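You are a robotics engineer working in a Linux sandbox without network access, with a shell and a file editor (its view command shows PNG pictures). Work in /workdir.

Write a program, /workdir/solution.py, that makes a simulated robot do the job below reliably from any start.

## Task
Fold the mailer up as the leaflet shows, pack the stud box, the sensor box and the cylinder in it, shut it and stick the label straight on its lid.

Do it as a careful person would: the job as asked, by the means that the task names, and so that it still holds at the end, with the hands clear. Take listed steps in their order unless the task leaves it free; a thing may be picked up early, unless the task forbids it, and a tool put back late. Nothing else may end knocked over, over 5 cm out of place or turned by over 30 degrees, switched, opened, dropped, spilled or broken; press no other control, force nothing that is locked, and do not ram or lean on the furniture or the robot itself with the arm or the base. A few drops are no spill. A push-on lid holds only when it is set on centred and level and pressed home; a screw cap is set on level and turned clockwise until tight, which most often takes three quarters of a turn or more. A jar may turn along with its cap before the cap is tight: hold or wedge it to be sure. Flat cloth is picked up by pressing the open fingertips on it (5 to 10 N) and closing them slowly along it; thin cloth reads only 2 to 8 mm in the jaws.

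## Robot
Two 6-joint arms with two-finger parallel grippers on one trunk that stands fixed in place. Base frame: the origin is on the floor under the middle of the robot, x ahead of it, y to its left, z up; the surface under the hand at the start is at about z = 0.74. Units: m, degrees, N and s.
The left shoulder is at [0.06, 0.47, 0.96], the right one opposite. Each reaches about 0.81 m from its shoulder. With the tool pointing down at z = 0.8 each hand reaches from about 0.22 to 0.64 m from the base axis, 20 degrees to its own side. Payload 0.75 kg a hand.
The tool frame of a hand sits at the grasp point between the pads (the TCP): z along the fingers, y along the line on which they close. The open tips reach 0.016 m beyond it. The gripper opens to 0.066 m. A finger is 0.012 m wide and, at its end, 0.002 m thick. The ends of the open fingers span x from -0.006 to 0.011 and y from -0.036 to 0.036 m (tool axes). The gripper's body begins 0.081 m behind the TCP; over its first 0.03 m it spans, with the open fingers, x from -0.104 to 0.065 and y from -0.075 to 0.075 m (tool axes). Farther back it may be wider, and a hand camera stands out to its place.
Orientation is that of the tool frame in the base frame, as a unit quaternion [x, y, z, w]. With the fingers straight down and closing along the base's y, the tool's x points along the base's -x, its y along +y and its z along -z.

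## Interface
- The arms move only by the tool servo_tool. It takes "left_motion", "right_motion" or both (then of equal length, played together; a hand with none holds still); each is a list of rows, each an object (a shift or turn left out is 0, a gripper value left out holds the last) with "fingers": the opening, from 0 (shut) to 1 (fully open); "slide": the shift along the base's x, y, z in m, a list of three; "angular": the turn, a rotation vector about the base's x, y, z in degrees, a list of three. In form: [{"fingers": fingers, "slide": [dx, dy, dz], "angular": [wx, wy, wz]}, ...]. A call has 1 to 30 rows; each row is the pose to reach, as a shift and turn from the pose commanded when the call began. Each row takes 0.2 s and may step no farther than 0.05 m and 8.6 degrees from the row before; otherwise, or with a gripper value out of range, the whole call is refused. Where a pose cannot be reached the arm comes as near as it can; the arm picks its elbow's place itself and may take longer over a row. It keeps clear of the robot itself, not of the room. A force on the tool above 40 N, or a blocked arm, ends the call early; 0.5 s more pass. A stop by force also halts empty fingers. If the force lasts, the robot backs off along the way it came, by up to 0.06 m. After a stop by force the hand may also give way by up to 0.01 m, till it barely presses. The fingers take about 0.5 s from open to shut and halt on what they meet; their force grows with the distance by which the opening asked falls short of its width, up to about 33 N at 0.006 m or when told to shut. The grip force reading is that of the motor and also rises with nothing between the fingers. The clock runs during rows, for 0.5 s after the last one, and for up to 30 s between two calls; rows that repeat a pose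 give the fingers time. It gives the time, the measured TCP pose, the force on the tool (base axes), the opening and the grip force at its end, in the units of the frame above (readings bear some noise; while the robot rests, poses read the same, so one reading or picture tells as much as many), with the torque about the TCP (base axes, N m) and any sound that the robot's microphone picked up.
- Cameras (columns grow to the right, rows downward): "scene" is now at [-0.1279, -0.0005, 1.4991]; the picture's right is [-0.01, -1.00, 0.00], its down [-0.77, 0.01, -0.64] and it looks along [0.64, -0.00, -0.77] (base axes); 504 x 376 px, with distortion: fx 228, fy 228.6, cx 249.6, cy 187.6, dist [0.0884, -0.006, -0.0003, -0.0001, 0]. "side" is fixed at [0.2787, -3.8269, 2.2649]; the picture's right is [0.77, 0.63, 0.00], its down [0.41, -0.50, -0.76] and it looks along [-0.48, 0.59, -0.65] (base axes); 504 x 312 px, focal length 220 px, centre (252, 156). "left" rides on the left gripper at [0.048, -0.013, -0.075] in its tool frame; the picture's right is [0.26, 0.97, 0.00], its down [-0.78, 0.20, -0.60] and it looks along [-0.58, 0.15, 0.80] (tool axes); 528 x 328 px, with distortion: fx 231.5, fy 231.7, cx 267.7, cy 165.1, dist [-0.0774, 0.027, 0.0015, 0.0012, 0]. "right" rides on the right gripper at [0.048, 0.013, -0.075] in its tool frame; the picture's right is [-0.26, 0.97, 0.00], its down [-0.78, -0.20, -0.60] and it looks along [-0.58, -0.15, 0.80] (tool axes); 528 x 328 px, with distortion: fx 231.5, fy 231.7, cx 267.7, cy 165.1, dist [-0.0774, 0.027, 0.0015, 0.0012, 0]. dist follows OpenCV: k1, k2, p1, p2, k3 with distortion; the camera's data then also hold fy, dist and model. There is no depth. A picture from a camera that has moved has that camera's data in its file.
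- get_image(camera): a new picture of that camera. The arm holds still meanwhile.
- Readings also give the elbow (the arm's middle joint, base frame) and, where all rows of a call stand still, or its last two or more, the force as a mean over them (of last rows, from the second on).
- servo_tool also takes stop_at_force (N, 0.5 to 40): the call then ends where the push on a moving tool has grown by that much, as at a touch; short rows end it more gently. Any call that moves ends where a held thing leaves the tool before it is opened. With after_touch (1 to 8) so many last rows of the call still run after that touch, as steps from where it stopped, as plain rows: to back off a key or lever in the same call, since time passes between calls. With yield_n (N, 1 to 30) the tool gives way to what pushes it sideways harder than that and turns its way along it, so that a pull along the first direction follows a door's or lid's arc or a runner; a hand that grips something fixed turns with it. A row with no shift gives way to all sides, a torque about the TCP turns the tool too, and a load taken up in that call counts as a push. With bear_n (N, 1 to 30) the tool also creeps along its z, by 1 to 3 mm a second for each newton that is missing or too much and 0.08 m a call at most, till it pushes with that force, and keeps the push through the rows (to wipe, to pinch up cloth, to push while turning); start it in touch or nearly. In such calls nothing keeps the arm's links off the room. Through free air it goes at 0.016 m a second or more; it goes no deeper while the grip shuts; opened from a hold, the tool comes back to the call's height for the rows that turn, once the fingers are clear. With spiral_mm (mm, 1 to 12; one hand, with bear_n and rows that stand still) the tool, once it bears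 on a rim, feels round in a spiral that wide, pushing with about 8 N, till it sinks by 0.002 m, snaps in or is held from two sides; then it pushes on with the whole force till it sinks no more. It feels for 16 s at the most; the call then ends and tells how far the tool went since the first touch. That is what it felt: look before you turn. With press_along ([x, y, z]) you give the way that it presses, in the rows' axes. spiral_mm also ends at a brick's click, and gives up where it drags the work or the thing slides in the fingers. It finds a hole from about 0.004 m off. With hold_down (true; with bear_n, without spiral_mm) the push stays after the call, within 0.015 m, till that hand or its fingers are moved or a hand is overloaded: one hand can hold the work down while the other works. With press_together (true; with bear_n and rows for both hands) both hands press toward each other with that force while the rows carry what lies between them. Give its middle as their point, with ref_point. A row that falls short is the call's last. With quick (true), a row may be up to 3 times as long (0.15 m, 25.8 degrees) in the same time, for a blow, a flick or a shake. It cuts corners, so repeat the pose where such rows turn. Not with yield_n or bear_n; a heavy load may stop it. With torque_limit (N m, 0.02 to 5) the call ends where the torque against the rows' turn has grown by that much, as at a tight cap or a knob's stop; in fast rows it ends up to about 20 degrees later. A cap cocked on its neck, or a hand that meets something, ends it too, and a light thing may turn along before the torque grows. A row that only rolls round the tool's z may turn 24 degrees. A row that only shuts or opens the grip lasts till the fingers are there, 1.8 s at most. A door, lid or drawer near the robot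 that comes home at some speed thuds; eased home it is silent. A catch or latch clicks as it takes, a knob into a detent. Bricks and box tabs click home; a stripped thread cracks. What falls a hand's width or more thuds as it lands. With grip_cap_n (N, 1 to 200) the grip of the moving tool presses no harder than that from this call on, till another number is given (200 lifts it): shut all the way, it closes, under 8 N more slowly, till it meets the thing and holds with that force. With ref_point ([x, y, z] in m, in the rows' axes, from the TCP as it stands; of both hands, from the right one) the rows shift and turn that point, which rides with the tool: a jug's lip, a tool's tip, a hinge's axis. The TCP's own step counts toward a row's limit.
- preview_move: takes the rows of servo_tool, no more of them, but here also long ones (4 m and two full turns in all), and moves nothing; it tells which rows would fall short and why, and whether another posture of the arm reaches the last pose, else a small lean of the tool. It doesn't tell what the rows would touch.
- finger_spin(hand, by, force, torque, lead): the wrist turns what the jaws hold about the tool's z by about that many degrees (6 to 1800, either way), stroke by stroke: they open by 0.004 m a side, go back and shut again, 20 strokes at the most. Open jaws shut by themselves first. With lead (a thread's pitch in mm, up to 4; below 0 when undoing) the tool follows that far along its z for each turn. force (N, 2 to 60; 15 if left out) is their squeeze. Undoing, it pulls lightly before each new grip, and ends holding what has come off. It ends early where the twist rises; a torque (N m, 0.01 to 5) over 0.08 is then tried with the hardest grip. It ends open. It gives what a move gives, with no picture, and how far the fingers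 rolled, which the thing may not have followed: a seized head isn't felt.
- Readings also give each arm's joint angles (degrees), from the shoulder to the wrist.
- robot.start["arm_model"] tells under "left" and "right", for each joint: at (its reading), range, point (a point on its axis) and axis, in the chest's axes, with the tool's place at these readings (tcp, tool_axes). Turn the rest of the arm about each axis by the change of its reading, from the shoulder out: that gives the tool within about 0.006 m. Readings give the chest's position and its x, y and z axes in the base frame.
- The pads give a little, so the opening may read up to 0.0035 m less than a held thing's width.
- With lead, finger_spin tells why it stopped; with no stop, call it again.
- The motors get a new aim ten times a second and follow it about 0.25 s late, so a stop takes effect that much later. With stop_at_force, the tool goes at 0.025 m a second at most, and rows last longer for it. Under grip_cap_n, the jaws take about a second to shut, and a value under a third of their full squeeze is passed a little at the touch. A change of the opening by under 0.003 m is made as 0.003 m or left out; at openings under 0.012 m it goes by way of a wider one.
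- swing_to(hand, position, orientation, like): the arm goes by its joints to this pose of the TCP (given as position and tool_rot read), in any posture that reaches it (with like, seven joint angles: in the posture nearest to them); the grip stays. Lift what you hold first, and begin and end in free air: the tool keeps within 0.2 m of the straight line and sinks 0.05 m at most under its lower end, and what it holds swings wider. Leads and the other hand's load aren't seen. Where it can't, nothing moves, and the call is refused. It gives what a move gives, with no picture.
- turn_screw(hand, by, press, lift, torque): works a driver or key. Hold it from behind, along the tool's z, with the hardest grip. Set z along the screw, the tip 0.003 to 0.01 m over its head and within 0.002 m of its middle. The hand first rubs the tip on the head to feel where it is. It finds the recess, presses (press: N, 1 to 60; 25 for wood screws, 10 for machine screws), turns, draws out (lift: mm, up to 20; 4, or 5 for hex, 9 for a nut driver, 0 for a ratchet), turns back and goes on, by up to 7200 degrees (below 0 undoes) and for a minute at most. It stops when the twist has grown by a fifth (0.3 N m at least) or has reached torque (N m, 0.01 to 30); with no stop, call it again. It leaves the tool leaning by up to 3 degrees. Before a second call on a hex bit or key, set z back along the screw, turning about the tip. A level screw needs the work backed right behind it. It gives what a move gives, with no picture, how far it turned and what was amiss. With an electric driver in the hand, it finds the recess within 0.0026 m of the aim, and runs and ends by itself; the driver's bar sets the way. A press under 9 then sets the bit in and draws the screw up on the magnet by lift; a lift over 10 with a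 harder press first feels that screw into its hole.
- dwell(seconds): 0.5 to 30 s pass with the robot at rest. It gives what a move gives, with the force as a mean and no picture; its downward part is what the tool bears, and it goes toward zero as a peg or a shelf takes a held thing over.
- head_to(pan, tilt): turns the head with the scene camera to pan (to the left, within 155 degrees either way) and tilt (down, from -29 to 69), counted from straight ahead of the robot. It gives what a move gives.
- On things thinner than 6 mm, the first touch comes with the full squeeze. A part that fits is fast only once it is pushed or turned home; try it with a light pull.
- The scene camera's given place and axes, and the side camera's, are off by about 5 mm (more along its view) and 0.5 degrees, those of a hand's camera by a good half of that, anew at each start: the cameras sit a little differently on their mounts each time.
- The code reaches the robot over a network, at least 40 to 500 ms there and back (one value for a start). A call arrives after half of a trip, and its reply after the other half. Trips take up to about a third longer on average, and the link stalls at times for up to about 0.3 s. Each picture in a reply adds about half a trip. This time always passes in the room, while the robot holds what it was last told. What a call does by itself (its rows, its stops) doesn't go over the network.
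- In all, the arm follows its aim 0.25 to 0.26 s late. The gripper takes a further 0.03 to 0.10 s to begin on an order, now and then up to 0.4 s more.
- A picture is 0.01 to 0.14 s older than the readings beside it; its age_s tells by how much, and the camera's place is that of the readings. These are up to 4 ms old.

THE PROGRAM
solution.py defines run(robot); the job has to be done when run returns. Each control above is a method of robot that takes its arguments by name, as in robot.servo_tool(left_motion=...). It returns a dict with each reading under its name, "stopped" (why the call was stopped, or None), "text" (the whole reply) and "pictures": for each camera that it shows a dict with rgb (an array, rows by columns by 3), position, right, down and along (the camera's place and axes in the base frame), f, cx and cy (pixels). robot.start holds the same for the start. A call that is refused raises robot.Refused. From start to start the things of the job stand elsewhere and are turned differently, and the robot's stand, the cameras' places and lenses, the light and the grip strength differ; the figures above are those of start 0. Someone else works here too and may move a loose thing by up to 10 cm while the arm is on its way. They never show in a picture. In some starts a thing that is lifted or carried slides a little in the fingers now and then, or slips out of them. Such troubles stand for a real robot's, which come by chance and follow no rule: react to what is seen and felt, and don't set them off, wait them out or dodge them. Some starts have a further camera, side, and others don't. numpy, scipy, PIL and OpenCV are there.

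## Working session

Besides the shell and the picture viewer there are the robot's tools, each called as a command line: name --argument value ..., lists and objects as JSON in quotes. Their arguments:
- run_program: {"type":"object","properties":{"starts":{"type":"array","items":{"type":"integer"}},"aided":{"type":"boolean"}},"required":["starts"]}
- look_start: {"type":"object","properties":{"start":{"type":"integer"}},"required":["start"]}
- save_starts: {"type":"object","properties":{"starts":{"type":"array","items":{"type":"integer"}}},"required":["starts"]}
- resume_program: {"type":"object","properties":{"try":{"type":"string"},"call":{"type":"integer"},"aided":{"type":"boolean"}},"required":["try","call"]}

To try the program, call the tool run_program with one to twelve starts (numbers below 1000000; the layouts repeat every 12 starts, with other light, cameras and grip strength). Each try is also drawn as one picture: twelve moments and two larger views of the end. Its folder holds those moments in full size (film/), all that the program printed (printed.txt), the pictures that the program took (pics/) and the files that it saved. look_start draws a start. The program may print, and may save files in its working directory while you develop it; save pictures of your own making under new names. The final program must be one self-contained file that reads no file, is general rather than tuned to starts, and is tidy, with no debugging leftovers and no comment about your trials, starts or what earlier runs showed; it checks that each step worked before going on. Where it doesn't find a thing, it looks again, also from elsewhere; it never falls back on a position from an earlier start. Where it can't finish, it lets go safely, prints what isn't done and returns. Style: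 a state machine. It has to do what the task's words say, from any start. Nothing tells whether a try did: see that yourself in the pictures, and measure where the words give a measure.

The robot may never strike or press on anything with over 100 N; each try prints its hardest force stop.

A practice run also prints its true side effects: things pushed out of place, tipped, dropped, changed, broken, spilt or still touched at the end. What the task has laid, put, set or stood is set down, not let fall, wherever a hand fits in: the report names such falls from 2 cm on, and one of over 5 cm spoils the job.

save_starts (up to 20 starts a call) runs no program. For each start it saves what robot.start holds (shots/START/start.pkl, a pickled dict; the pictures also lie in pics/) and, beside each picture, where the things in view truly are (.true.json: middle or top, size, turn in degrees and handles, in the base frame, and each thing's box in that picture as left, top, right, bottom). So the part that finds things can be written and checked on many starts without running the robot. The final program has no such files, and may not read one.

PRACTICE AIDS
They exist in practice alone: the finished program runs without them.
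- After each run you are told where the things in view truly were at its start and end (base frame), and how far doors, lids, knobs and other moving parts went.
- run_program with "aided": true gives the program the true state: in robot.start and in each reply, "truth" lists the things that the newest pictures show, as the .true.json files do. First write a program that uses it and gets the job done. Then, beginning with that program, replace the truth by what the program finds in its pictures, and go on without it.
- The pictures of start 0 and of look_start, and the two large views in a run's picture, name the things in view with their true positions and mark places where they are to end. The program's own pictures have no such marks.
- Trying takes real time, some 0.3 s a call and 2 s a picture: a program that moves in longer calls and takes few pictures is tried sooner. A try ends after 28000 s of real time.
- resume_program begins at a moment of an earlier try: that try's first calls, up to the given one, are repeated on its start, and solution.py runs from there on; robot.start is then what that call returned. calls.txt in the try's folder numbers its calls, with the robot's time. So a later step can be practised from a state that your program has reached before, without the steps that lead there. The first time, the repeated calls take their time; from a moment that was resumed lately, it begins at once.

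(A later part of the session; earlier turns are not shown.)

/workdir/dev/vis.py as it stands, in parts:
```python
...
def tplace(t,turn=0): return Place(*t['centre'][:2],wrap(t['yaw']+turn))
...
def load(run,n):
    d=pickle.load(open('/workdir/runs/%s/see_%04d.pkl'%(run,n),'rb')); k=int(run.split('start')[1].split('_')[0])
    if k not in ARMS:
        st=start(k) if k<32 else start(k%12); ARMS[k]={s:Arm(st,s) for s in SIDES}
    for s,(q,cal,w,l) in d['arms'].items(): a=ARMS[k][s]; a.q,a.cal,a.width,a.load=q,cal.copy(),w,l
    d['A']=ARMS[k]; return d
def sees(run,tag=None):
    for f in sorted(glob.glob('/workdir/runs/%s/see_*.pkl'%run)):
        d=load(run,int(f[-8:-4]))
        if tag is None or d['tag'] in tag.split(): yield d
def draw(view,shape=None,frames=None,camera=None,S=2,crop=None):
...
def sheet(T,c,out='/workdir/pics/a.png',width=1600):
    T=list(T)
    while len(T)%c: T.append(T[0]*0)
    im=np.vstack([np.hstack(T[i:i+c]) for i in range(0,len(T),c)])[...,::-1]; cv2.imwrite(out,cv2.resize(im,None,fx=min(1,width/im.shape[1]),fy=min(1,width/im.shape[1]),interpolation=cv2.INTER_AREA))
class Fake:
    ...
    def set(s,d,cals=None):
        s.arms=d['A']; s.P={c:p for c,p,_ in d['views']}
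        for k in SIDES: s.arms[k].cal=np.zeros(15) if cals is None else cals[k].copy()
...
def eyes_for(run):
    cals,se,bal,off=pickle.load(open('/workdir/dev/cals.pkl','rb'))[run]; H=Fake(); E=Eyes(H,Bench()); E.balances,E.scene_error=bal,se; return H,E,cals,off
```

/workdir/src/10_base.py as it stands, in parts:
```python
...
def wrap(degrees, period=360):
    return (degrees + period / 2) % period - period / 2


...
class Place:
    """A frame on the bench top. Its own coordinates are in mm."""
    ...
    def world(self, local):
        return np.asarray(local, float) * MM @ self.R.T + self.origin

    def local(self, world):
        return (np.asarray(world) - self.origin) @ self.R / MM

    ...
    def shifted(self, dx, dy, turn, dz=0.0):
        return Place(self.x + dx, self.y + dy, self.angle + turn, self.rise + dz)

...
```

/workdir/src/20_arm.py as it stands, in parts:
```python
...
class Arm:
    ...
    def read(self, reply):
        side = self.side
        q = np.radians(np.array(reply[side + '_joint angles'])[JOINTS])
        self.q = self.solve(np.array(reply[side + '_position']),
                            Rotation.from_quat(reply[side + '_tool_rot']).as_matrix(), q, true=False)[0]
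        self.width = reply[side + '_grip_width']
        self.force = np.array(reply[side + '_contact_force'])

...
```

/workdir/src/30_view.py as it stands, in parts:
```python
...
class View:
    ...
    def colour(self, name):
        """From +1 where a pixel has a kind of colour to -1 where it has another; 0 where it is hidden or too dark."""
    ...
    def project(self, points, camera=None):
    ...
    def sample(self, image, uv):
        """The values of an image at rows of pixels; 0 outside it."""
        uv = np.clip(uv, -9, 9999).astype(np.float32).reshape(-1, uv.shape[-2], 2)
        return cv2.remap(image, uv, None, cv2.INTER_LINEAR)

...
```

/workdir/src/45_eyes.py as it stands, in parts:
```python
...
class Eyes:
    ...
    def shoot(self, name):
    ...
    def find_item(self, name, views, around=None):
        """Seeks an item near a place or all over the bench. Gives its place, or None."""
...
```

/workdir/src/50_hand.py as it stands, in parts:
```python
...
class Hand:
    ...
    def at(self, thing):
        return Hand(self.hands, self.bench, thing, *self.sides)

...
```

```bash
cd /workdir; cat src/90_job.py
```

```text
# ---------------------------------------------------------------- the job

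WATCH = ([0, 225, 150], attitude(-90, 0, 15))     # from where a hand's camera sees the whole mailer


class Job:
    """The state machine. Each state does one step, checks it, and gives the next state."""

    def __init__(self, robot):
        self.hands, self.bench = Hands(robot), Bench()
        self.eyes = Eyes(self.hands, self.bench)
        self.mailer, self.folds = self.bench.mailer, self.bench.folds
        self.left, self.right, self.both = (Hand(self.hands, self.bench, self.mailer, *sides)
                                            for sides in (['left'], ['right'], SIDES))
        self.packed, self.troubles = [], {}

    def look(self, hand=None, **expected):
        """Looks at the mailer, from the side if a hand is given. `expected` names the folds that have just changed."""
        parts = {name.replace('_', ' '): angle for name, angle in expected.items()}
        self.folds.update(parts)
        if hand:
            hand.travel(*WATCH)
        self.eyes.see_mailer(list(parts))

    def station(self, x, y):
        """A place for the mailer, moved left if the flat blank would meet the feeder there."""
        corners = self.bench.feeder.world([[x, y, 0] for x in (-38, FEEDER[0][1]) for y in FEEDER[1]])
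        return Place(x, max(y, corners[:, 1].max() + 0.195 + y), 0)

    def drag(self, goal):
        """Slides the mailer to another place, with a fingertip on each flat side wall."""
        start = self.mailer.place
        way = np.array([goal.x - start.x, goal.y - start.y, 1.25 * (goal.angle - start.angle)])
        places = [start.shifted(*way * f) for f in np.linspace(0, 1, 7)]

        def pose(side, place, height):
            point = place.world([0, SIGN[side] * 130, height])
            R = attitude(-90 * SIGN[side], np.clip((0.30 - point[0]) * 250, 0, 22), 20 * SIGN[side])
            return point - R @ TIP, R

        def move(legs, speed, loads=None):
            self.hands.play(self.hands.trace({s: [pose(s, *leg) for leg in legs] for s in SIDES}, speed)[0], loads=loads)

        for side in SIDES:
            self.both.travel_to(side, pose(side, start, 50), 0)
        move([(start, 12)], 0.1)
        self.both.settle()
        move([(start, CARD + 1)], 0.03)
        self.both.press([0, 1.5, -8])
        loads = {s: [self.hands[s].load + 3.5 * unit(pose(s, goal, 0)[0] - pose(s, start, 0)[0])] * 8 for s in SIDES}
        move([(place, CARD + 1) for place in places], 0.06, loads)
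        self.both.let_go([0, 0, 50])
        self.mailer.place = goal

    def take_item(self, name):
        """Grips an item on the bench. Gives the hand in the item's frame, and the point and tool axes of the grip."""
        thing, width = self.bench.items[name], ITEMS[name][1]
        hand = self.left.at(thing)
        for _ in range(4):
            _, x, axes = choose_item_grasp(hand, name)
            hand.travel([x, 0, 75], axes, 66)
            before = thing.place
            self.eyes.see_item(name, hand.side)
            if np.linalg.norm(thing.place.origin - before.origin) > 20 * MM or abs(thing.place.angle - before.angle) > 15:
                continue
            hand.go(([x, 0, 30], axes), opening=width + 15)
            hand.settle()
            hand.go(([x, 0, 6.5], axes), speed=50)
            hand.grip(0, cap=15, rows=5)
            if abs(hand.opening() + 1 - width) < 5:
                hand.arm.cargo = cargo_spheres(name, x * axes[0, 0])
                return hand, x, axes
            hand.grip(66)
            hand.shift([0, 0, 70])
        raise Trouble('the %s could not be gripped' % name)

    def release_item(self, hand, name, gap):
        hand.grip(ITEMS[name][1] + gap)
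        hand.arm.cargo = np.zeros((0, 4))
        hand.back_off(85)

    # ------------------------------------------------------------ states

    def survey(self):
        for side in SIDES:
            self.both.travel_to(side, rest_pose(side), 66)
        self.eyes.see_bench()
        for side in SIDES:
            for pose in survey_poses(side, self.mailer.place):
                self.both.travel_to(side, pose)
                self.eyes.sight(side)
            self.both.travel_to(side, rest_pose(side))
        self.eyes.calibrate()
        return 'make room'

    def make_room(self):
        """Sets aside the items that lie where the mailer is to be folded."""
        stations = [self.station(x, 0.06) for x in (0.315, 0.405)]

        def room(name, place):
            return min(distance_to_blank(name, place, station) for station in stations)

        crowding = [name for name, thing in self.bench.items.items() if room(name, thing.place) < 42]
        if not crowding:
            return 'square up'
        name = max(crowding, key=lambda n: choose_item_grasp(self.left.at(self.bench.items[n]), n)[0])
        hand, x, axes = self.take_item(name)
        now = hand.thing.place
        spots = [Place(x, y, now.angle + turn) for x in np.arange(0.28, 0.59, 0.02) for y in np.arange(0.32, 0.52, 0.02)
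                 for turn in (0, wrap(-now.angle, 180), wrap(90 - now.angle, 180))]
        for spot in sorted(spots, key=lambda s: np.linalg.norm(s.origin - now.origin) + abs(s.angle - now.angle) * MM):
            there = hand.at(Thing(spot))
            q = hand.arm.reach(*there.pose([x, 0, 7], axes))
            if (min(room(name, spot), distance_to_blank(name, spot, self.mailer.place) + 30) > 55 and q is not None
                    and abs(q[5] - hand.arm.goal[5]) < 2 and distance_to_items(self.bench, name, spot) > 35
                    and gaps(*hand.arm.spheres(q, 66 * MM), self.bench.blocks([name, 'bench', *PANELS])).min() > 8 * MM):
                break
        else:
            raise Trouble('there is no room for the %s' % name)
        hand.go(([x, 0, 34], axes), carrying=True)
        there.go(([x, 0, 34], axes), ([x, 0, 16], axes), carrying=True)
        there.settle()
        there.go(([x, 0, 7], axes), speed=40)
        self.release_item(there, name, 15)
        hand.thing.place = spot
        self.eyes.see_item(name, hand.side)
        return 'make room'

    def square_up(self):
        goal = self.station(0.315, 0.06)
        self.look(self.both)
        place = self.mailer.place
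        if max(abs(place.x - goal.x), abs(place.y - goal.y) / 2) < 8 * MM and abs(place.angle) < 4:
            return 'back wall'
        self.drag(goal)
        return 'square up'

    def back_wall(self):
        holder = (-15, -50, attitude(-90, -12, 22), 0)
        self.right.travel([*holder[:2], 50], *holder[2:])
        self.right.pin(*holder, load=[4, -1, -20])
        self.look()
        for _ in range(4):
            if self.folds['lid'] > 17:
                break
            lift_lid(self.left)
            self.look(self.left, lid=27)
        else:
            raise Trouble('the lid could not be lifted')
        pinch_lid(self.left, self.folds['lid'])
        if self.left.opening() < 1:
            raise Trouble('the lid could not be gripped')
        raise_back_wall(self.left)
        self.right.let_go([0, 0, 15], [-15, 160, 66])
        crease_back_wall(self.left)
        self.look(self.both, back=73, lid=-48, left_back_ear=-12, right_back_ear=-12)
        if self.folds['back'] < 60 or self.folds['lid'] > -25:
            raise Trouble('the back wall does not stand')
        return 'move up'

    def move_up(self):
        goal = self.station(0.405, 0.06)
        place = self.mailer.place
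        if max(abs(place.x - goal.x), abs(place.y - goal.y) / 2) < 8 * MM and abs(place.angle) < 5:
            return 'front wall'
        self.drag(goal)
        self.look(self.both)
        return 'move up'

    def front_wall(self):
        holder = (9, 72, attitude(-66, 4, 35), 0)
        self.right.travel([*holder[:2], 50], *holder[2:])
        self.right.pin(*holder, load=[-7, 0, -26])
        self.look()
        for _ in range(4):
            if self.folds['front'] > 17:
                break
            lift_front_wall(self.left)
            self.look(front=30)
        else:
            raise Trouble('the front wall could not be lifted')
        self.right.let_go([0, 0, 12])
        self.right.pin(24, 112, attitude(-90, 0, 35), 18, load=[-2, 0, -18])
        push_front_wall(self.left, (90, 35), (76, 12), (60, 20))
        push_front_wall(self.left, *[(55, a) for a in range(30, 135, 12)], push=2.5)
        push_front_wall(self.left, (55, 138), (55, 146), (55, 151), push=11)
        self.hands.dwell(10)
        push_front_wall(self.left, (55, 140), (55, 120), (58, 90), (62, 60), (85, 60), (110, 70))
        self.right.let_go([0, 40, 60])
        self.look(self.both, front=87, left_front_ear=-12, right_front_ear=-12)
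        if self.folds['front'] < 72:
            raise Trouble('the front wall does not stand')
        return 'right ears'

    def pin_floor(self, hand):
        """Pins the floor between the standing end walls; the near finger also backs the front wall."""
        axes = attitude(90, 0, 15)
        hand.travel([-10, 33, 85], axes, 54)
        hand.pin(-10, 33, axes, 54, load=(0, -4, -20))
        self.look(front=84)

    def fold_ears(self, hand):
        for end, pushed in (('back', (7, 13)), ('front', (-3, -2))):
            name = '%s %s ear' % (hand.side, end)
            for _ in range(3):
                if self.folds[name] > 60:
                    break
                fold_ear(hand, end, self.folds[end], self.folds[end] + np.array(pushed))
                self.look(hand, **{name: 82, end: self.folds[end]})
            else:
                raise Trouble('the %s does not stay in' % name)

    def crease_side(self, hand, holder):
        outer, top, inner = (hand.side + ' ' + part for part in ('outer', 'top', 'inner'))
        for _ in range(4):
            if self.folds[top] + self.folds[inner] > 22:
                break
            lift_inner_wall(hand)
            self.look(hand, **{top: 18, inner: 14})
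        else:
            raise Trouble('the %s inner wall could not be lifted' % hand.side)
        holder.press([0, 0, -8])
        pinch_inner_wall(hand, self.folds[top] + self.folds[inner])
        if hand.opening() < 1:
            raise Trouble('the %s inner wall could not be gripped' % hand.side)
        crease_side_wall(hand)
        self.look(hand, **{outer: 45, top: 35, inner: 15})

    def lock_side(self, hand):
        clicks = self.hands.clicks
        roll_side_wall(hand)
        squeeze_side_wall(hand)
        for _ in range(4):
            wipe_side_wall(hand)
            if self.hands.clicks >= clicks + 2:
                break
        seat_side_wall(hand)
        self.look(hand, **{hand.side + ' ' + part: 90 for part in ('outer', 'top', 'inner', 'front ear', 'back ear')})
        if self.hands.clicks < clicks + 2:
            raise Trouble('the %s wall did not lock' % hand.side)

    def right_ears(self):
        self.pin_floor(self.left)
        self.fold_ears(self.right)
        self.left.let_go([0, 0, 80])
        self.left.travel(*WATCH)
        return 'left side'

    def left_side(self):
        self.pin_floor(self.right)
        self.fold_ears(self.left)
        self.crease_side(self.left, self.right)
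        return 'left lock'

    def left_lock(self):
        self.right.let_go([0, 0, 80])
        for end in ('front', 'back'):
            ear = 'right %s ear' % end
            self.look(self.right, **{end: self.folds[end], ear: self.folds[ear]})
            upright_end_wall(self.right, end, self.folds[end], self.folds[ear])
            self.look(**{end: 90, ear: 90})
            if end == 'back':
                self.lock_side(self.left)
            self.right.relax()
            self.right.grip(30)
            self.right.back_off(50)
        self.look(self.right, back=90, front=90)
        return 'right side'

    def right_side(self):
        hold_side_wall(self.left)
        if self.left.opening() < 4:
            raise Trouble('the left wall could not be gripped')
        self.mailer.place = self.station(0.355, 0.11)
        self.left.go(([0, 95, 37], astride()), speed=60)
        self.left.go(([0, 95, 35], astride()), speed=30, load=[0, 0, -3])
        self.look(self.right)
        self.crease_side(self.right, self.left)
        return 'right lock'

    def right_lock(self):
        self.lock_side(self.right)
        self.mailer.place = Place(0.355, 0.08, 0)
        self.left.go(([0, 95, 37], astride()), speed=60)
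        self.left.relax()
        self.left.grip(30)
        self.left.back_off(80)
        self.look(self.both, lid=self.folds['lid'])
        return 'pack'

    def pack(self):
        name = next((name for name in ITEMS if name not in self.packed), None)
        if name is None:
            return 'flap'
        hand, x, axes = self.take_item(name)
        hand.go(([x, 0, 38], axes), carrying=True)
        hand.thing.place = None
        (y, lean), width = BERTHS[name], ITEMS[name][1]
        held = np.sign(axes[0, 0] * DOWN[0, 0])
        axes, x = attitude(0, held * np.degrees(np.arcsin(-axes[0, 2])), lean), 4 + held * x
        self.left.go(*[(point, axes) for point in ([x - 10, 215, 40], [x - 10, 160, 42], [x - 8, 145, 95], [x, y, 95], [x, y, 30])],
                     speed=150, carrying=True)
        self.left.settle()
        self.eyes.see_held_item(name)
        self.left.go(([x, y, 9 + width / 2 * np.sin(np.radians(abs(lean)))], axes), speed=40)
        self.release_item(self.left, name, 7)
        self.eyes.see_packed(name)
        self.packed.append(name)
        return 'pack'

    def flap(self):
        self.look(self.both, lid=self.folds['lid'])
        fold_flap(self.left, self.folds['lid'])
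        self.look(self.both, flap=72, lid=self.folds['lid'])
        if self.folds['flap'] < 55:
            raise Trouble('the flap does not stay bent')
        return 'wings'

    def wings(self):
        bend_wings(self.both, self.folds['lid'])
        self.look(self.both, left_wing=42, right_wing=42, lid=self.folds['lid'])
        squeeze_wings(self.both, self.folds['lid'])
        self.look(self.both, left_wing=93, right_wing=93, lid=self.folds['lid'])
        if min(self.folds['left wing'], self.folds['right wing']) < 85:
            raise Trouble('the wings do not stay upright')
        return 'shut'

    def shut(self):
        swing_lid(self.left, self.folds['lid'])
        self.folds.update(lid=71, flap=112)
        point, axes = on_lid_top(70)
        self.right.travel(point + [0, 35, 45], axes, 0)
        self.right.go((point, axes), speed=50)
        self.left.grip(self.left.opening() + 16)
        self.left.shift(-100 * self.left.axes()[:, 2] + [-10, 0, 15])
        self.right.go(*[on_lid_top(lid) for lid in (76, 82, 87, 91)], speed=30)
        self.right.press([0, 0, -10])
        self.right.let_go([0, 0, 60])
        self.look(self.both, lid=90, flap=90)
        if self.folds['lid'] < 86:
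            raise Trouble('the lid does not stay shut')
        return 'label'

    def label(self):
        for side in SIDES:
            self.both.travel_to(side, rest_pose(side), 66)
        self.eyes.see_label()
        grasp = choose_label_grasp(self.hands, self.bench)
        hand = Hand(self.hands, self.bench, self.bench.label, grasp.side)
        helper = self.left if grasp.side == 'right' else self.right
        near, grip, lifted = grasp.taking()
        hand.travel(*near, 26)
        self.eyes.see_label(grasp.side)
        hand.go(grasp.step(75, back=30))
        hand.settle()
        hand.go(grip, speed=50)
        hand.grip(0, rows=5)
        if hand.opening() > 1.5:
            raise Trouble('the fingers have met the feeder')
        hand.go(lifted, speed=30)
        self.eyes.see_held_label(grasp)
        self.bench.label.place = None
        hand = hand.at(Thing(label_goal(self.mailer.place)))
        above, *down, out, away = grasp.laying()
        hand.travel(*above)
        hand.go(down[0])
        hand.settle()
        hand.go(*down[1:], speed=25)
        presser, axes = helper.at(hand.thing), attitude(-90, 0, 20)
        presser.travel([0, 30, LID_TOP + 50], axes, 50)
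        self.dab(presser, axes, (0, 20))
        hand.grip(6)
        hand.go(out, speed=25)
        hand.go(away)
        presser.let_go([0, 0, 15])
        hand.travel_to(hand.side, rest_pose(hand.side))
        for y in (0, 38, -20, -38):
            self.dab(presser, axes, (0, y))
            presser.let_go([0, 0, 15])
        self.look(self.both, lid=90)
        return 'finish'

    def dab(self, hand, axes, spot):
        hand.go(([*spot, LID_TOP + 14], axes))
        hand.settle()
        hand.go(([*spot, LID_TOP + 2], axes), speed=30)
        hand.press([0, 0, -5])

    def finish(self):
        for side in SIDES:
            self.both.travel_to(side, rest_pose(side))
        return 'done'

    def recover(self):
        """Lets go of whatever is held, draws both hands back and looks at everything anew."""
        for hand in (self.left, self.right):
            hand.relax()
            hand.grip(min(hand.opening() + 25, 66))
            hand.arm.cargo = np.zeros((0, 4))
            hand.back_off(70)
        for side in SIDES:
            self.both.travel_to(side, rest_pose(side), 66)
        self.eyes.see_all()

    def step(self, state):
        try:
            return getattr(self, state.replace(' ', '_'))()
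        except Trouble as trouble:
            self.troubles[state] = self.troubles.get(state, 0) + 1
            if self.troubles[state] > 3:
                raise
            print('%s: %s; trying again' % (state, trouble))
            self.recover()
            return state
```

```bash
cd /workdir; cat dev/vis.py dev/v8.py dev/ds.py dev/r.sh dev/lg.sh build.sh dev/a1.py; ls runs | tail -30; cat dev/lib.py
```

```text
exec(open('/workdir/dev/lib.py').read())
TRUE={'back wall':'back','front wall':'front','lid':'lid','tuck flap':'flap','outer wall':'outer','wall top':'top','inner wall':'inner','lid wing':'wing'}
def short(n): return ''.join(w[0] for w in n.split()).capitalize() if ' ' in n else n[:2]
def tfolds(truth,since=-1):
    o={}
    for n,t in truth.items():
        if 'now' in t and n.startswith('mailer ') and t.get('n',1e9)>=since:
            n=n[7:]; p=''
            if n.startswith(('left','right')): p,n=n.split(' ',1); p+=' '
            o[p+TRUE.get(n,n)]=t['now']
    return o
def tplace(t,turn=0): return Place(*t['centre'][:2],wrap(t['yaw']+turn))
ARMS={}
def load(run,n):
    d=pickle.load(open('/workdir/runs/%s/see_%04d.pkl'%(run,n),'rb')); k=int(run.split('start')[1].split('_')[0])
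    if k not in ARMS:
        st=start(k) if k<32 else start(k%12); ARMS[k]={s:Arm(st,s) for s in SIDES}
    for s,(q,cal,w,l) in d['arms'].items(): a=ARMS[k][s]; a.q,a.cal,a.width,a.load=q,cal.copy(),w,l
    d['A']=ARMS[k]; return d
def sees(run,tag=None):
    for f in sorted(glob.glob('/workdir/runs/%s/see_*.pkl'%run)):
        d=load(run,int(f[-8:-4]))
        if tag is None or d['tag'] in tag.split(): yield d
def draw(view,shape=None,frames=None,camera=None,S=2,crop=None):
    im=np.clip(view.rgb*1.3,0,255)*(0.45+0.55*view.clear[...,None]); im[...,1]+=25*(1-view.clear); c=camera or view.camera
    if view.name=='scene':
        S=S*3; m=view.project(frames[1].mean(0) if crop is None else crop,c); o=np.clip(m-[88,60],0,[504-176,376-110]).astype(int); im=im[o[1]:o[1]+110,o[0]:o[0]+176]
    else: o=np.zeros(2)
    im=cv2.resize(im.astype(np.uint8),None,fx=S,fy=S,interpolation=cv2.INTER_CUBIC)[:328*S//(3 if view.name=='scene' else 1)].copy()
    if shape:
        pl,p,_,_,out=shape.rim(frames,view,c)
        for (u,v),k in zip((view.project(shape.placed(frames,pl,p),c)-o+.5)*S-.5,out):
            if abs(u)+abs(v)<1e4: cv2.circle(im,(int(u*16),int(v*16)),20,(0,255,0) if k else (255,0,255),-1,cv2.LINE_AA,4)
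    return im if view.name=='scene' else im[::-1,::-1]
def sheet(T,c,out='/workdir/pics/a.png',width=1600):
    T=list(T)
    while len(T)%c: T.append(T[0]*0)
    im=np.vstack([np.hstack(T[i:i+c]) for i in range(0,len(T),c)])[...,::-1]; cv2.imwrite(out,cv2.resize(im,None,fx=min(1,width/im.shape[1]),fy=min(1,width/im.shape[1]),interpolation=cv2.INTER_AREA))
class Fake:
    """plays recorded pictures to Eyes"""
    def __init__(s): s.robot=s
    def set(s,d,cals=None):
        s.arms=d['A']; s.P={c:p for c,p,_ in d['views']}
        for k in SIDES: s.arms[k].cal=np.zeros(15) if cals is None else cals[k].copy()
    def get_image(s,camera): return {'pictures':{camera:s.P[camera]}}
def eyes_for(run):
    cals,se,bal,off=pickle.load(open('/workdir/dev/cals.pkl','rb'))[run]; H=Fake(); E=Eyes(H,Bench()); E.balances,E.scene_error=bal,se; return H,E,cals,off
exec(open('dev/vis.py').read())
import time
verbose=len(sys.argv)>2
for run in sys.argv[1].split(','):
    H,E,cals,off=eyes_for(run); B=E.bench; prev={n:0. for n in PANELS}; errs=[]; t0=time.time()
    for d in sees(run,'mailer'):
        H.set(d,cals); t=d['truth']['mailer']; T=tplace(t,90).shifted(*off,0); tf=tfolds(d['truth'],d['n']-4)
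        B.mailer.place=Place(*d['mailer']); exp={n:d['folds'][n] for n in d['extra']}
        for n in list(exp):
            if exp[n]==90 and ('outer' in n or 'top' in n or 'inner' in n or 'ear' in n and len(exp)==5) and tf.get(n.split()[0]+' outer',90)>80: B.locked.add(n); B.folds[n]={'top':83,'inner':97}.get(n.split()[-1],90); del exp[n]
        try: E.see_mailer(exp)
        except Trouble as e: print(d['n'],e); continue
        e=np.r_[T.local(B.mailer.place.origin)[:2],B.mailer.place.angle-T.angle]; errs.append(e); f=dict(B.folds)
        for s in SIDES:
            if s+' top' in tf and s+' inner' in tf: f[s+' inner']+=f[s+' top']-tf[s+' top']; f[s+' top']=tf[s+' top']
        bad=' '.join('%s%s=%.0f/%.0f'%('*'*(n in exp),short(n),f[n],tf[n]) for n in tf if abs(f[n]-tf[n])>5 or verbose and n in exp)
        if bad or np.abs(e).max()>2.6 or verbose: print('  ',d['n'],e,bad)
    print(run,'mean',np.mean(errs,0),'sd',np.std(errs,0),'%.1fs'%((time.time()-t0)/len(errs)))
import pickle,glob,sys
import numpy as np
for run in sys.argv[1:]:
    print(run,' '.join('%s:%s%s'%(f[-8:-4].lstrip('0'),d['tag'][:4],'' if d['tag']!='mailer' else '('+','.join(''.join(w[0] for w in p.split()) for p in d['extra'])+')') for f in sorted(glob.glob('runs/%s/see_*.pkl'%run)) for d in [pickle.load(open(f,'rb'))]))
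#!/bin/bash
# r.sh "drive args" try:call ...   builds solution.py for resuming
cd /workdir; A=$1; shift; echo -n "RESUME=[" > dev/a0.py; for r in "$@"; do echo -n "('${r%:*}',${r#*:})," >> dev/a0.py; done; echo "]" >> dev/a0.py
echo -e "def run(robot):\n    drive(*make(robot,${EYES:-TrueEyes})$A)" >> dev/a0.py; ./build.sh dev/a0.py
#!/bin/bash
# lg.sh try from-call [to-call]
awk -v a=$2 -v b=${3:-9999} '{n=$1+0; if($1=="===")n=$(NF-1)+0; if(n>0)c=n; if(c>=a&&c<=b)print}' /workdir/runs/$1/log.txt | grep -v '^  File\|^    [a-z~^]\|^Traceback\|^ *[~^]*$' | sed 's/travel.travel_to/T/; s/(0,0,[12],a-\?0,t0)//' | cut -c1-${W:-150}
#!/bin/bash
cd /workdir; cat src/*.py dev/harness.py "$1" > solution.py && python3 -c "import ast;ast.parse(open('solution.py').read())"
def run(robot):
    drive(*make(robot,TrueEyes))
070_start4
070_start8
071_start0
071_start11
071_start4
071_start8
072_start8
073_start2
073_start4
073_start8
073_start9
074_start2
074_start4
074_start8
074_start9
075_start4
076_start4
077_start4
078_start4
079_start4
080_start4
081_start4
082_start4
083_start4
084_start0
084_start1
084_start3
084_start5
084_start6
084_start7
import glob,pickle,json,sys
for f in sorted(glob.glob('/workdir/src/*.py')): exec(compile(open(f).read(),f,'exec'))
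np.set_printoptions(precision=1, suppress=True, linewidth=200)
def start(n): return pickle.load(open('/workdir/shots/%d/start.pkl'%n,'rb'))
def truth(n,cam='scene'):
    d=json.load(open('/workdir/shots/%d/pics/000_%s.true.json'%(n,cam)))
    return {t['name']:t for t in [v for v in d.values() if isinstance(v,list)][0]}
```

```bash
cd /workdir; python3 dev/ds.py 084_start3 084_start1 084_start7 074_start2; cat dev/show.py dev/show2.py; ls shots/0 shots/0/pics
```

```text
084_start3 3:benc 5:sigh 7:sigh 9:sigh 11:sigh 13:sigh 16:sigh 18:sigh 20:sigh 22:sigh 24:sigh 27:item 42:item 44:item 57:item 62:mail() 78:mail() 86:mail() 100:mail(l) 119:mail(b,l,lbe,rbe) 135:mail() 143:mail() 154:mail(f) 174:mail(f,lfe,rfe) 182:mail(f) 191:mail(rbe,b) 200:mail(rfe,f) 213:mail(f) 222:mail(lbe,b) 231:mail(lfe,f) 245:mail(lt,li) 260:mail(lo,lt,li) 266:mail(f,rfe) 276:mail(f,rfe) 283:mail(b,rbe) 294:mail(b,rbe) 318:mail(lo,lt,li,lfe,lbe) 325:mail(b,f) 334:mail() 348:mail(rt,ri) 364:mail(ro,rt,ri) 407:mail(ro,rt,ri,rfe,rbe) 416:mail(l) 418:item 427:held 431:pack 433:item 443:held 447:pack 449:item 461:held 465:pack 470:mail(l) 483:mail(f,l) 495:mail(lw,rw,l) 506:mail(lw,rw,l) 524:mail(l,f) 527:labe 531:labe 538:held 580:mail(l)
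084_start1 3:benc 5:sigh 7:sigh 9:sigh 11:sigh 13:sigh 16:sigh 18:sigh 20:sigh 22:sigh 24:sigh 27:item 40:item 42:item 54:item 59:mail() 74:mail() 84:mail() 95:mail(l) 114:mail(b,l,lbe,rbe) 130:mail() 140:mail() 152:mail(f) 172:mail(f,lfe,rfe) 182:mail(f) 191:mail(rbe,b) 200:mail(rfe,f) 213:mail(f) 222:mail(lbe,b) 231:mail(lfe,f) 243:mail(lt,li) 258:mail(lo,lt,li) 264:mail(f,rfe) 275:mail(f,rfe) 282:mail(b,rbe) 293:mail(b,rbe) 318:mail(lo,lt,li,lfe,lbe) 325:mail(b,f) 334:mail() 346:mail(rt,ri) 361:mail(ro,rt,ri) 388:mail(ro,rt,ri,rfe,rbe) 397:mail(l) 399:item 411:held 415:pack 417:item 436:mail() 438:item 450:held 454:pack 456:item 468:held 472:pack 477:mail(l)
084_start7 3:benc 5:sigh 7:sigh 9:sigh 11:sigh 13:sigh 16:sigh 18:sigh 20:sigh 22:sigh 24:sigh 27:item 42:item 47:mail() 63:mail() 71:mail() 82:mail(l) 101:mail(b,l,lbe,rbe) 117:mail() 125:mail() 138:mail(f) 151:mail(f) 170:mail(f,lfe,rfe) 179:mail(f) 188:mail(rbe,b) 197:mail(rfe,f) 208:mail(f) 217:mail(lbe,b) 226:mail(lfe,f) 238:mail(lt,li) 253:mail(lo,lt,li) 259:mail(f,rfe) 270:mail(f,rfe) 277:mail(b,rbe) 287:mail(b,rbe) 312:mail(lo,lt,li,lfe,lbe) 319:mail(b,f) 329:mail() 342:mail(rt,ri) 360:mail(ro,rt,ri) 387:mail(ro,rt,ri,rfe,rbe) 396:mail(l) 398:item 406:held 410:pack 412:item 419:held 423:pack 425:item 437:held 441:pack 446:mail(l) 459:mail(f,l) 471:mail(lw,rw,l) 482:mail(lw,rw,l) 500:mail(l,f) 503:labe 507:labe
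074_start2 3:benc 5:sigh 7:sigh 9:sigh 11:sigh 13:sigh 16:sigh 18:sigh 20:sigh 22:sigh 24:sigh 27:item 39:item 42:item 54:item 56:item 69:item 74:mail() 90:mail() 100:mail() 114:mail(l) 133:mail(b,l,lbe,rbe) 149:mail() 159:mail() 169:mail(f) 189:mail(f,lfe,rfe) 199:mail() 208:mail(lbe,b) 217:mail(lfe,f) 231:mail(lt,li)
import pickle,sys,cv2,numpy as np
# show.py out run n1 n2 ... : rows of views
rows=[]
for n in sys.argv[3:]:
    d=pickle.load(open('runs/%s/see_%04d.pkl'%(sys.argv[2],int(n)),'rb')); r=[]
    for c,p,_ in d['views']:
        im=p['rgb'] if c=='scene' else p['rgb'][::-1,::-1]
        t=np.zeros((328,528,3),np.uint8); im=im[-328:]; t[:im.shape[0],:im.shape[1]]=im; r.append(t)
    while len(r)<3: r.append(np.zeros_like(r[0]))
    rows.append(np.hstack(r))
cv2.imwrite(sys.argv[1],np.vstack(rows)[...,::-1])
import pickle,sys,cv2,numpy as np
# show2.py out cols run:n:view ...
T=[]
for a in sys.argv[3:]:
    run,n,i=a.split(':'); d=pickle.load(open('runs/%s/see_%04d.pkl'%(run,int(n)),'rb')); c,p,_=d['views'][int(i)]
    im=p['rgb'] if c=='scene' else p['rgb'][::-1,::-1]
    t=np.zeros((328,528,3),np.uint8); im=im[:328]; t[:im.shape[0],:im.shape[1]]=im; T.append(t)
c=int(sys.argv[2])
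while len(T)%c: T.append(T[0]*0)
cv2.imwrite(sys.argv[1],np.vstack([np.hstack(T[i:i+c]) for i in range(0,len(T),c)])[...,::-1])
shots/0:
pics
start.pkl

shots/0/pics:
000_left.json
000_left.png
000_left.true.json
000_right.json
000_right.png
000_right.true.json
000_scene.json
000_scene.png
000_scene.true.json
000_side.json
000_side.png
000_side.true.json
```

```bash
cd /workdir; cat > dev/v9.py <<'E'
exec(open('dev/vis.py').read())
import time
T=[]
for run in sys.argv[1].split(','):
    H,E,cals,off=eyes_for(run); B=E.bench
    for d in sees(run,'item'):
        H.set(d,cals); name=d['extra']; B.mailer.place=Place(*d['mailer']); B.folds.update(d['folds'])
        for k,v in d['items'].items(): B.items[k].place=v and Place(*v)
        t=tplace(d['truth'][name]).shifted(*off,0); v=E.shoot('left'); t0=time.time()
        guess=t.shifted(0.008,-0.006,8)
        p=E.find_item(name,[v],guess)
        print(run,d['n'],name,p and (t.local(p.origin)[:2],'%.1f'%wrap(p.angle-t.angle,180)),'%.2f'%(time.time()-t0))
        sh=ITEM_SHAPES[name]; T.append(draw(v,sh,sh.at(p or t),S=1))
sheet(T[:20],4,width=2000)
E
python3 dev/v9.py 084_start0,084_start1,084_start3,084_start5,084_start6,084_start7,074_start2,074_start4,074_start8,074_start9,071_start11
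```

```text
084_start0 27 stud box (array([ 1.9, -1. ]), '-0.1') 0.02
084_start0 41 stud box (array([ 3.3, -0.3]), '-0.1') 0.02
084_start0 43 sensor box (array([-2.4,  1.3]), '0.2') 0.02
084_start0 55 sensor box (array([-3.2,  0.4]), '0.5') 0.02
084_start1 27 sensor box (array([-0.5, -1.9]), '0.4') 0.02
084_start1 40 sensor box (array([-0.3, -2. ]), '0.4') 0.02
084_start1 42 stud box (array([ 0.7, -2.1]), '0.6') 0.02
084_start1 54 stud box (array([ 0.9, -1.6]), '-0.3') 0.02
084_start1 399 stud box (array([ 0.9, -1.5]), '-0.3') 0.02
084_start1 417 sensor box (array([-0.6, -2.2]), '0.4') 0.02
084_start1 438 sensor box (array([-0.6, -1.5]), '-0.3') 0.02
084_start1 456 cylinder (array([-1.4, -0.4]), '0.4') 0.02
084_start3 27 sensor box (array([-0.2,  2.9]), '0.2') 0.02
084_start3 42 sensor box (array([0.3, 2.3]), '0.4') 0.02
084_start3 44 cylinder (array([-2. , -1.6]), '-0.6') 0.02
084_start3 57 cylinder (array([-2. , -1.5]), '-0.5') 0.02
084_start3 418 stud box (array([-0.1,  2.5]), '-0.4') 0.02
084_start3 433 sensor box (array([0.4, 2.4]), '0.4') 0.02
084_start3 449 cylinder (array([-2. , -1.6]), '-0.4') 0.02
084_start6 27 cylinder (array([ 0.3, -1. ]), '0.4') 0.02
084_start6 42 cylinder (array([-0.1, -0.7]), '0.0') 0.02
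084_start7 27 cylinder (array([-4.2,  0.6]), '-0.6') 0.02
084_start7 42 cylinder (array([-5.4,  2.1]), '-0.7') 0.02
084_start7 398 stud box (array([-3.7,  0.3]), '-0.8') 0.02
084_start7 412 sensor box (array([4. , 3.9]), '-0.8') 0.02
084_start7 425 cylinder (array([-5.7,  1.7]), '-0.9') 0.02
074_start2 27 cylinder (array([0.1, 2.7]), '1.0') 0.02
074_start2 39 cylinder (array([3. , 3.1]), '0.5') 0.02
074_start2 42 sensor box None 0.01
074_start2 54 sensor box None 0.01
074_start2 56 stud box (array([-1.1, -2.4]), '0.1') 0.02
074_start2 69 stud box (array([-2.3, -2.5]), '-0.2') 0.02
074_start4 27 stud box (array([-1.7, -0.2]), '-0.7') 0.02
074_start4 42 stud box (array([-3. ,  1.9]), '-0.9') 0.02
074_start9 27 cylinder (array([-2.1, -2. ]), '0.1') 0.02
074_start9 41 cylinder (array([-1. , -3.3]), '0.5') 0.02
071_start11 27 stud box (array([-2.9, -2.7]), '-0.2') 0.02
071_start11 37 stud box (array([-4.1, -3. ]), '-0.1') 0.02
071_start11 39 sensor box (array([-3.4, -2.1]), '-0.3') 0.02
071_start11 52 sensor box None 0.01
071_start11 54 cylinder (array([-3.3, -2.2]), '0.6') 0.02
071_start11 67 cylinder (array([-4.7, -1.8]), '0.3') 0.02
```

View /workdir/pics/a.png

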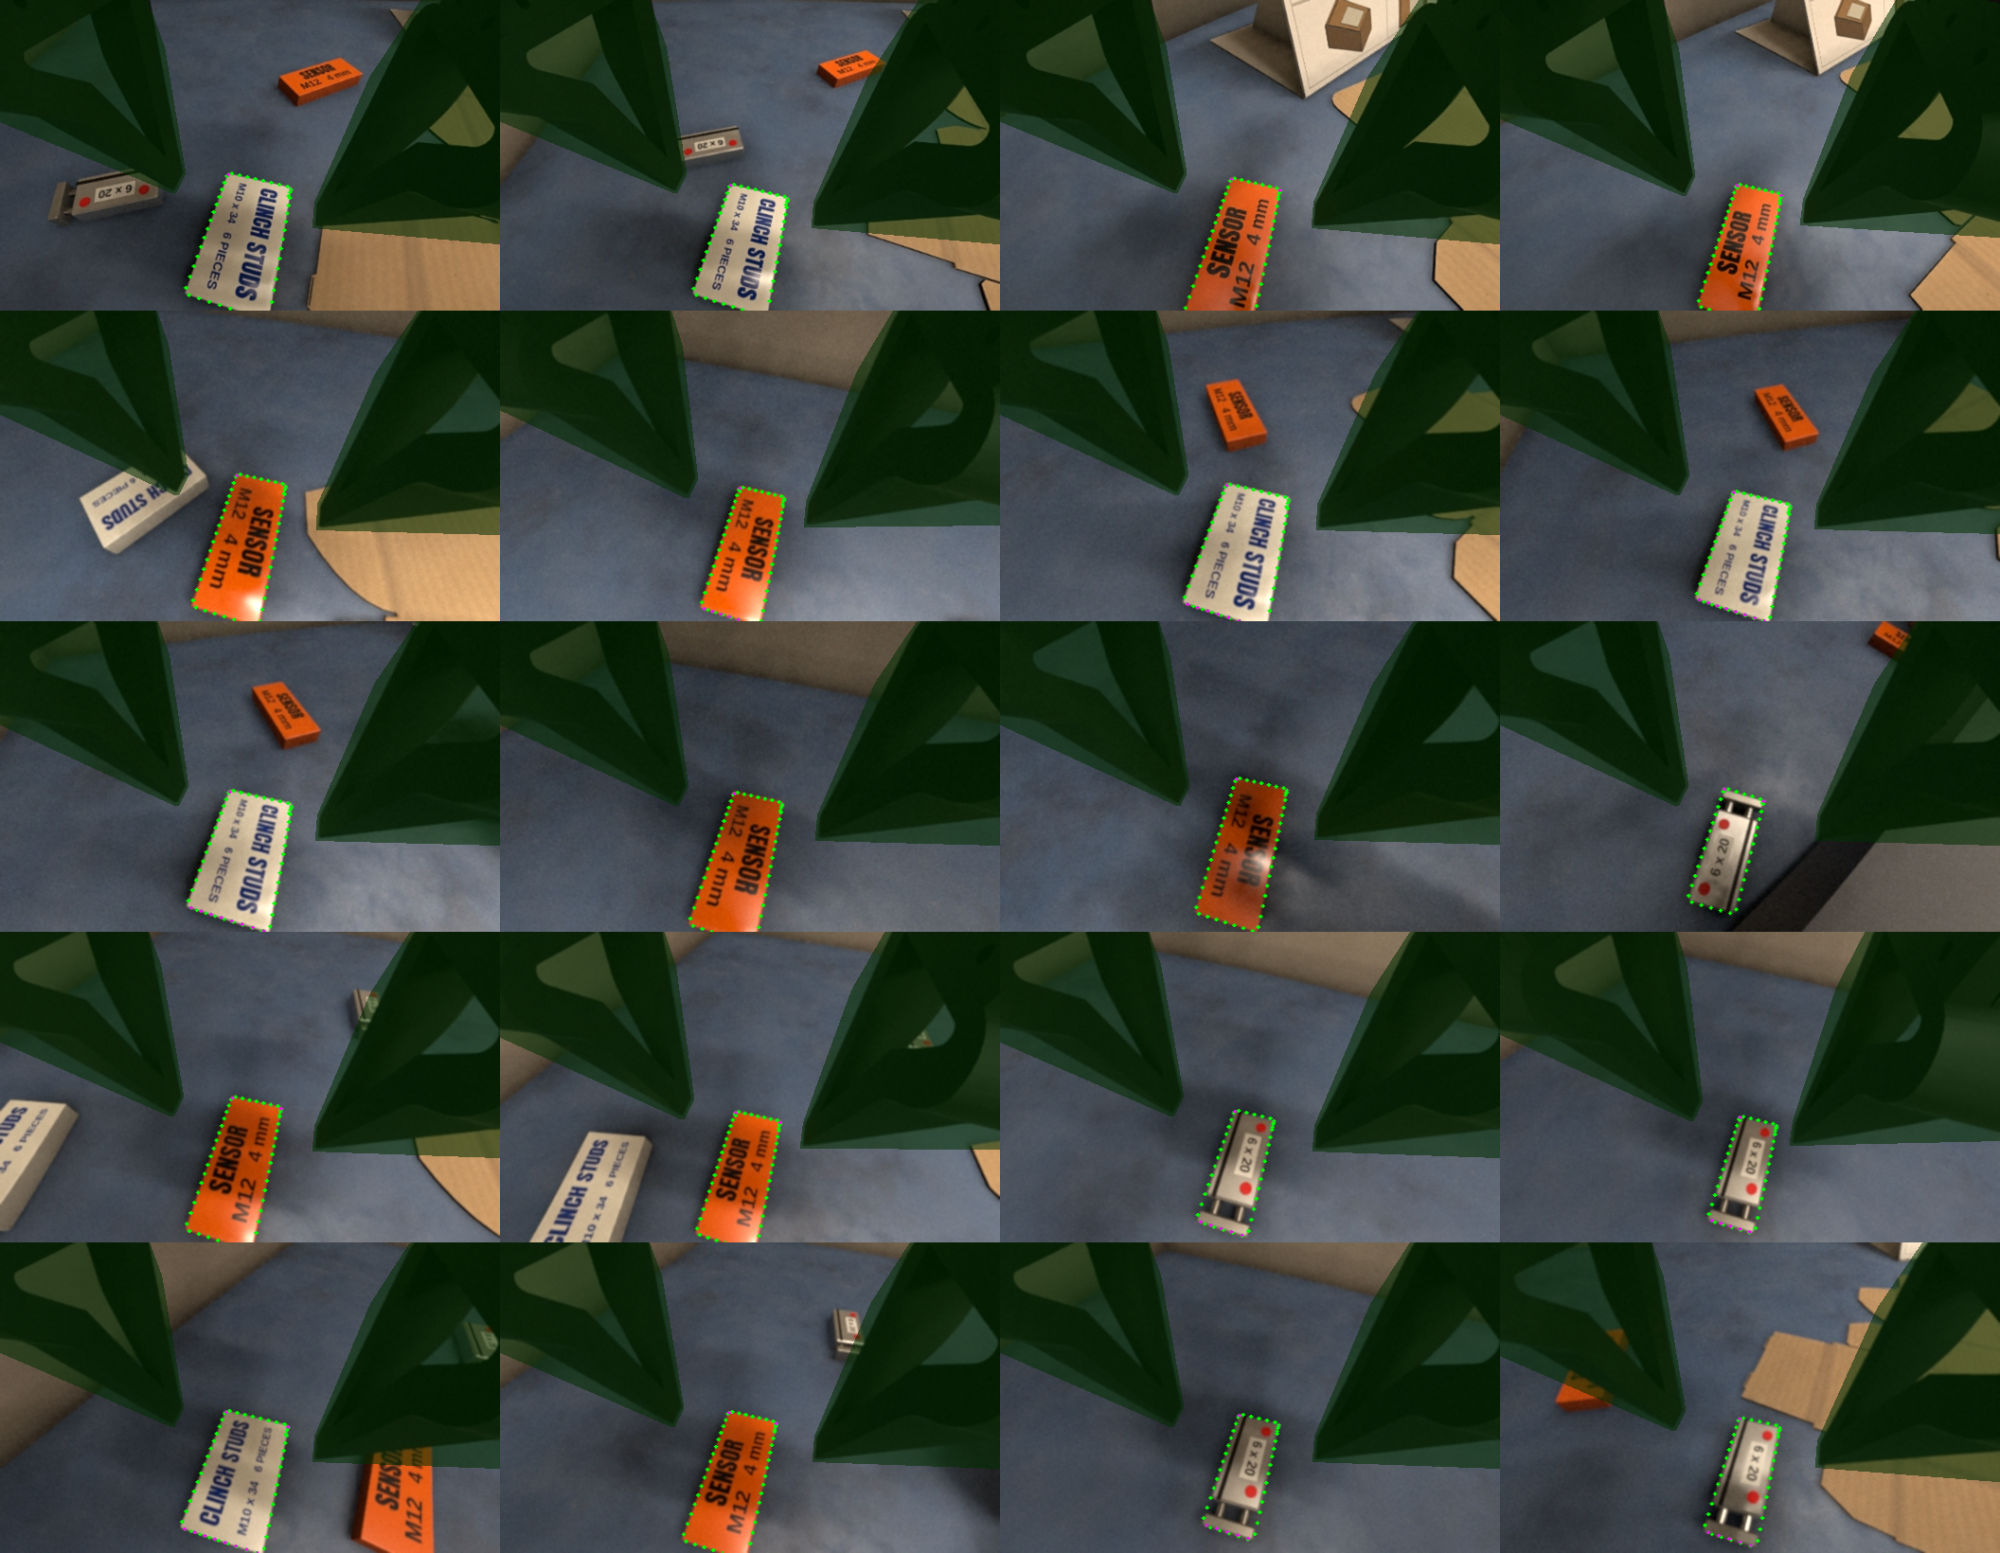

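```bash
cd /workdir; cat > dev/v10.py <<'E'
exec(open('dev/vis.py').read())
T=[]
for run,n in (('074_start2',42),('074_start2',54),('071_start11',52),('071_start11',39)):
    H,E,cals,off=eyes_for(run); d=load(run,n); H.set(d,cals); v=E.shoot('left'); print(E.balances)
    t=tplace(d['truth']['sensor box']).shifted(*off,0); sh=ITEM_SHAPES['sensor box']
    T.append(draw(v,sh,sh.at(t),S=1)); T.append(np.repeat(((v.colour('orange')[::-1,::-1]+1)*127).astype(np.uint8)[...,None],3,2))
    uv=v.project(t.world([[x,y,16] for x in (-40,0,40) for y in (-16,16)])); print(v.sample(v.tint,uv)*100,v.sample(v.rgb,uv))
sheet(T,4,width=2000)
E
python3 dev/v10.py
```

```text
{'scene': array([1., 1., 1.]), 'left': array([1., 1., 1.]), 'right': array([1., 1., 1.])}
[[39.2 32.  53.5 28.9 27.4 43.7]] [[[114.5  53.6  31.6]
  [130.1  67.2  47.9]
  [107.5  41.7  13.9]
  [157.7  87.7  64.7]
  [128.1  73.6  54.5]
  [176.5  79.5  41.4]]]
{'scene': array([1., 1., 1.]), 'left': array([1., 1., 1.]), 'right': array([1., 1., 1.])}
[[68.2 59.6 60.3 26.4 30.9 42.5]] [[[103.2  35.    0.5]
  [111.2  41.3   8.3]
  [109.   39.6   7.6]
  [175.8 102.6  78.3]
  [137.1  73.3  52.2]
  [174.2  78.9  43.2]]]
{'scene': array([1., 1., 1.]), 'left': array([1., 1., 1.]), 'right': array([1.1, 1. , 1. ])}
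[[68.1 43.8 54.3 30.2 24.6 37.9]] [[[102.8  35.2   0.4]
  [ 75.4  33.4  15.6]
  [106.8  42.4  12.5]
  [123.6  65.7  48. ]
  [144.2  87.9  67.5]
  [140.9  68.2  41.4]]]
{'scene': array([1., 1., 1.]), 'left': array([1., 1., 1.]), 'right': array([1.1, 1. , 1. ])}
[[65.8 52.6 11.1 61.2 48.8 50.7]] [[[107.1  38.2   2.2]
  [102.9  41.4  13.6]
  [217.3 178.2 155. ]
  [101.9  38.    5.6]
  [156.7  66.4  28.2]
  [121.2  50.5  18.6]]]
```

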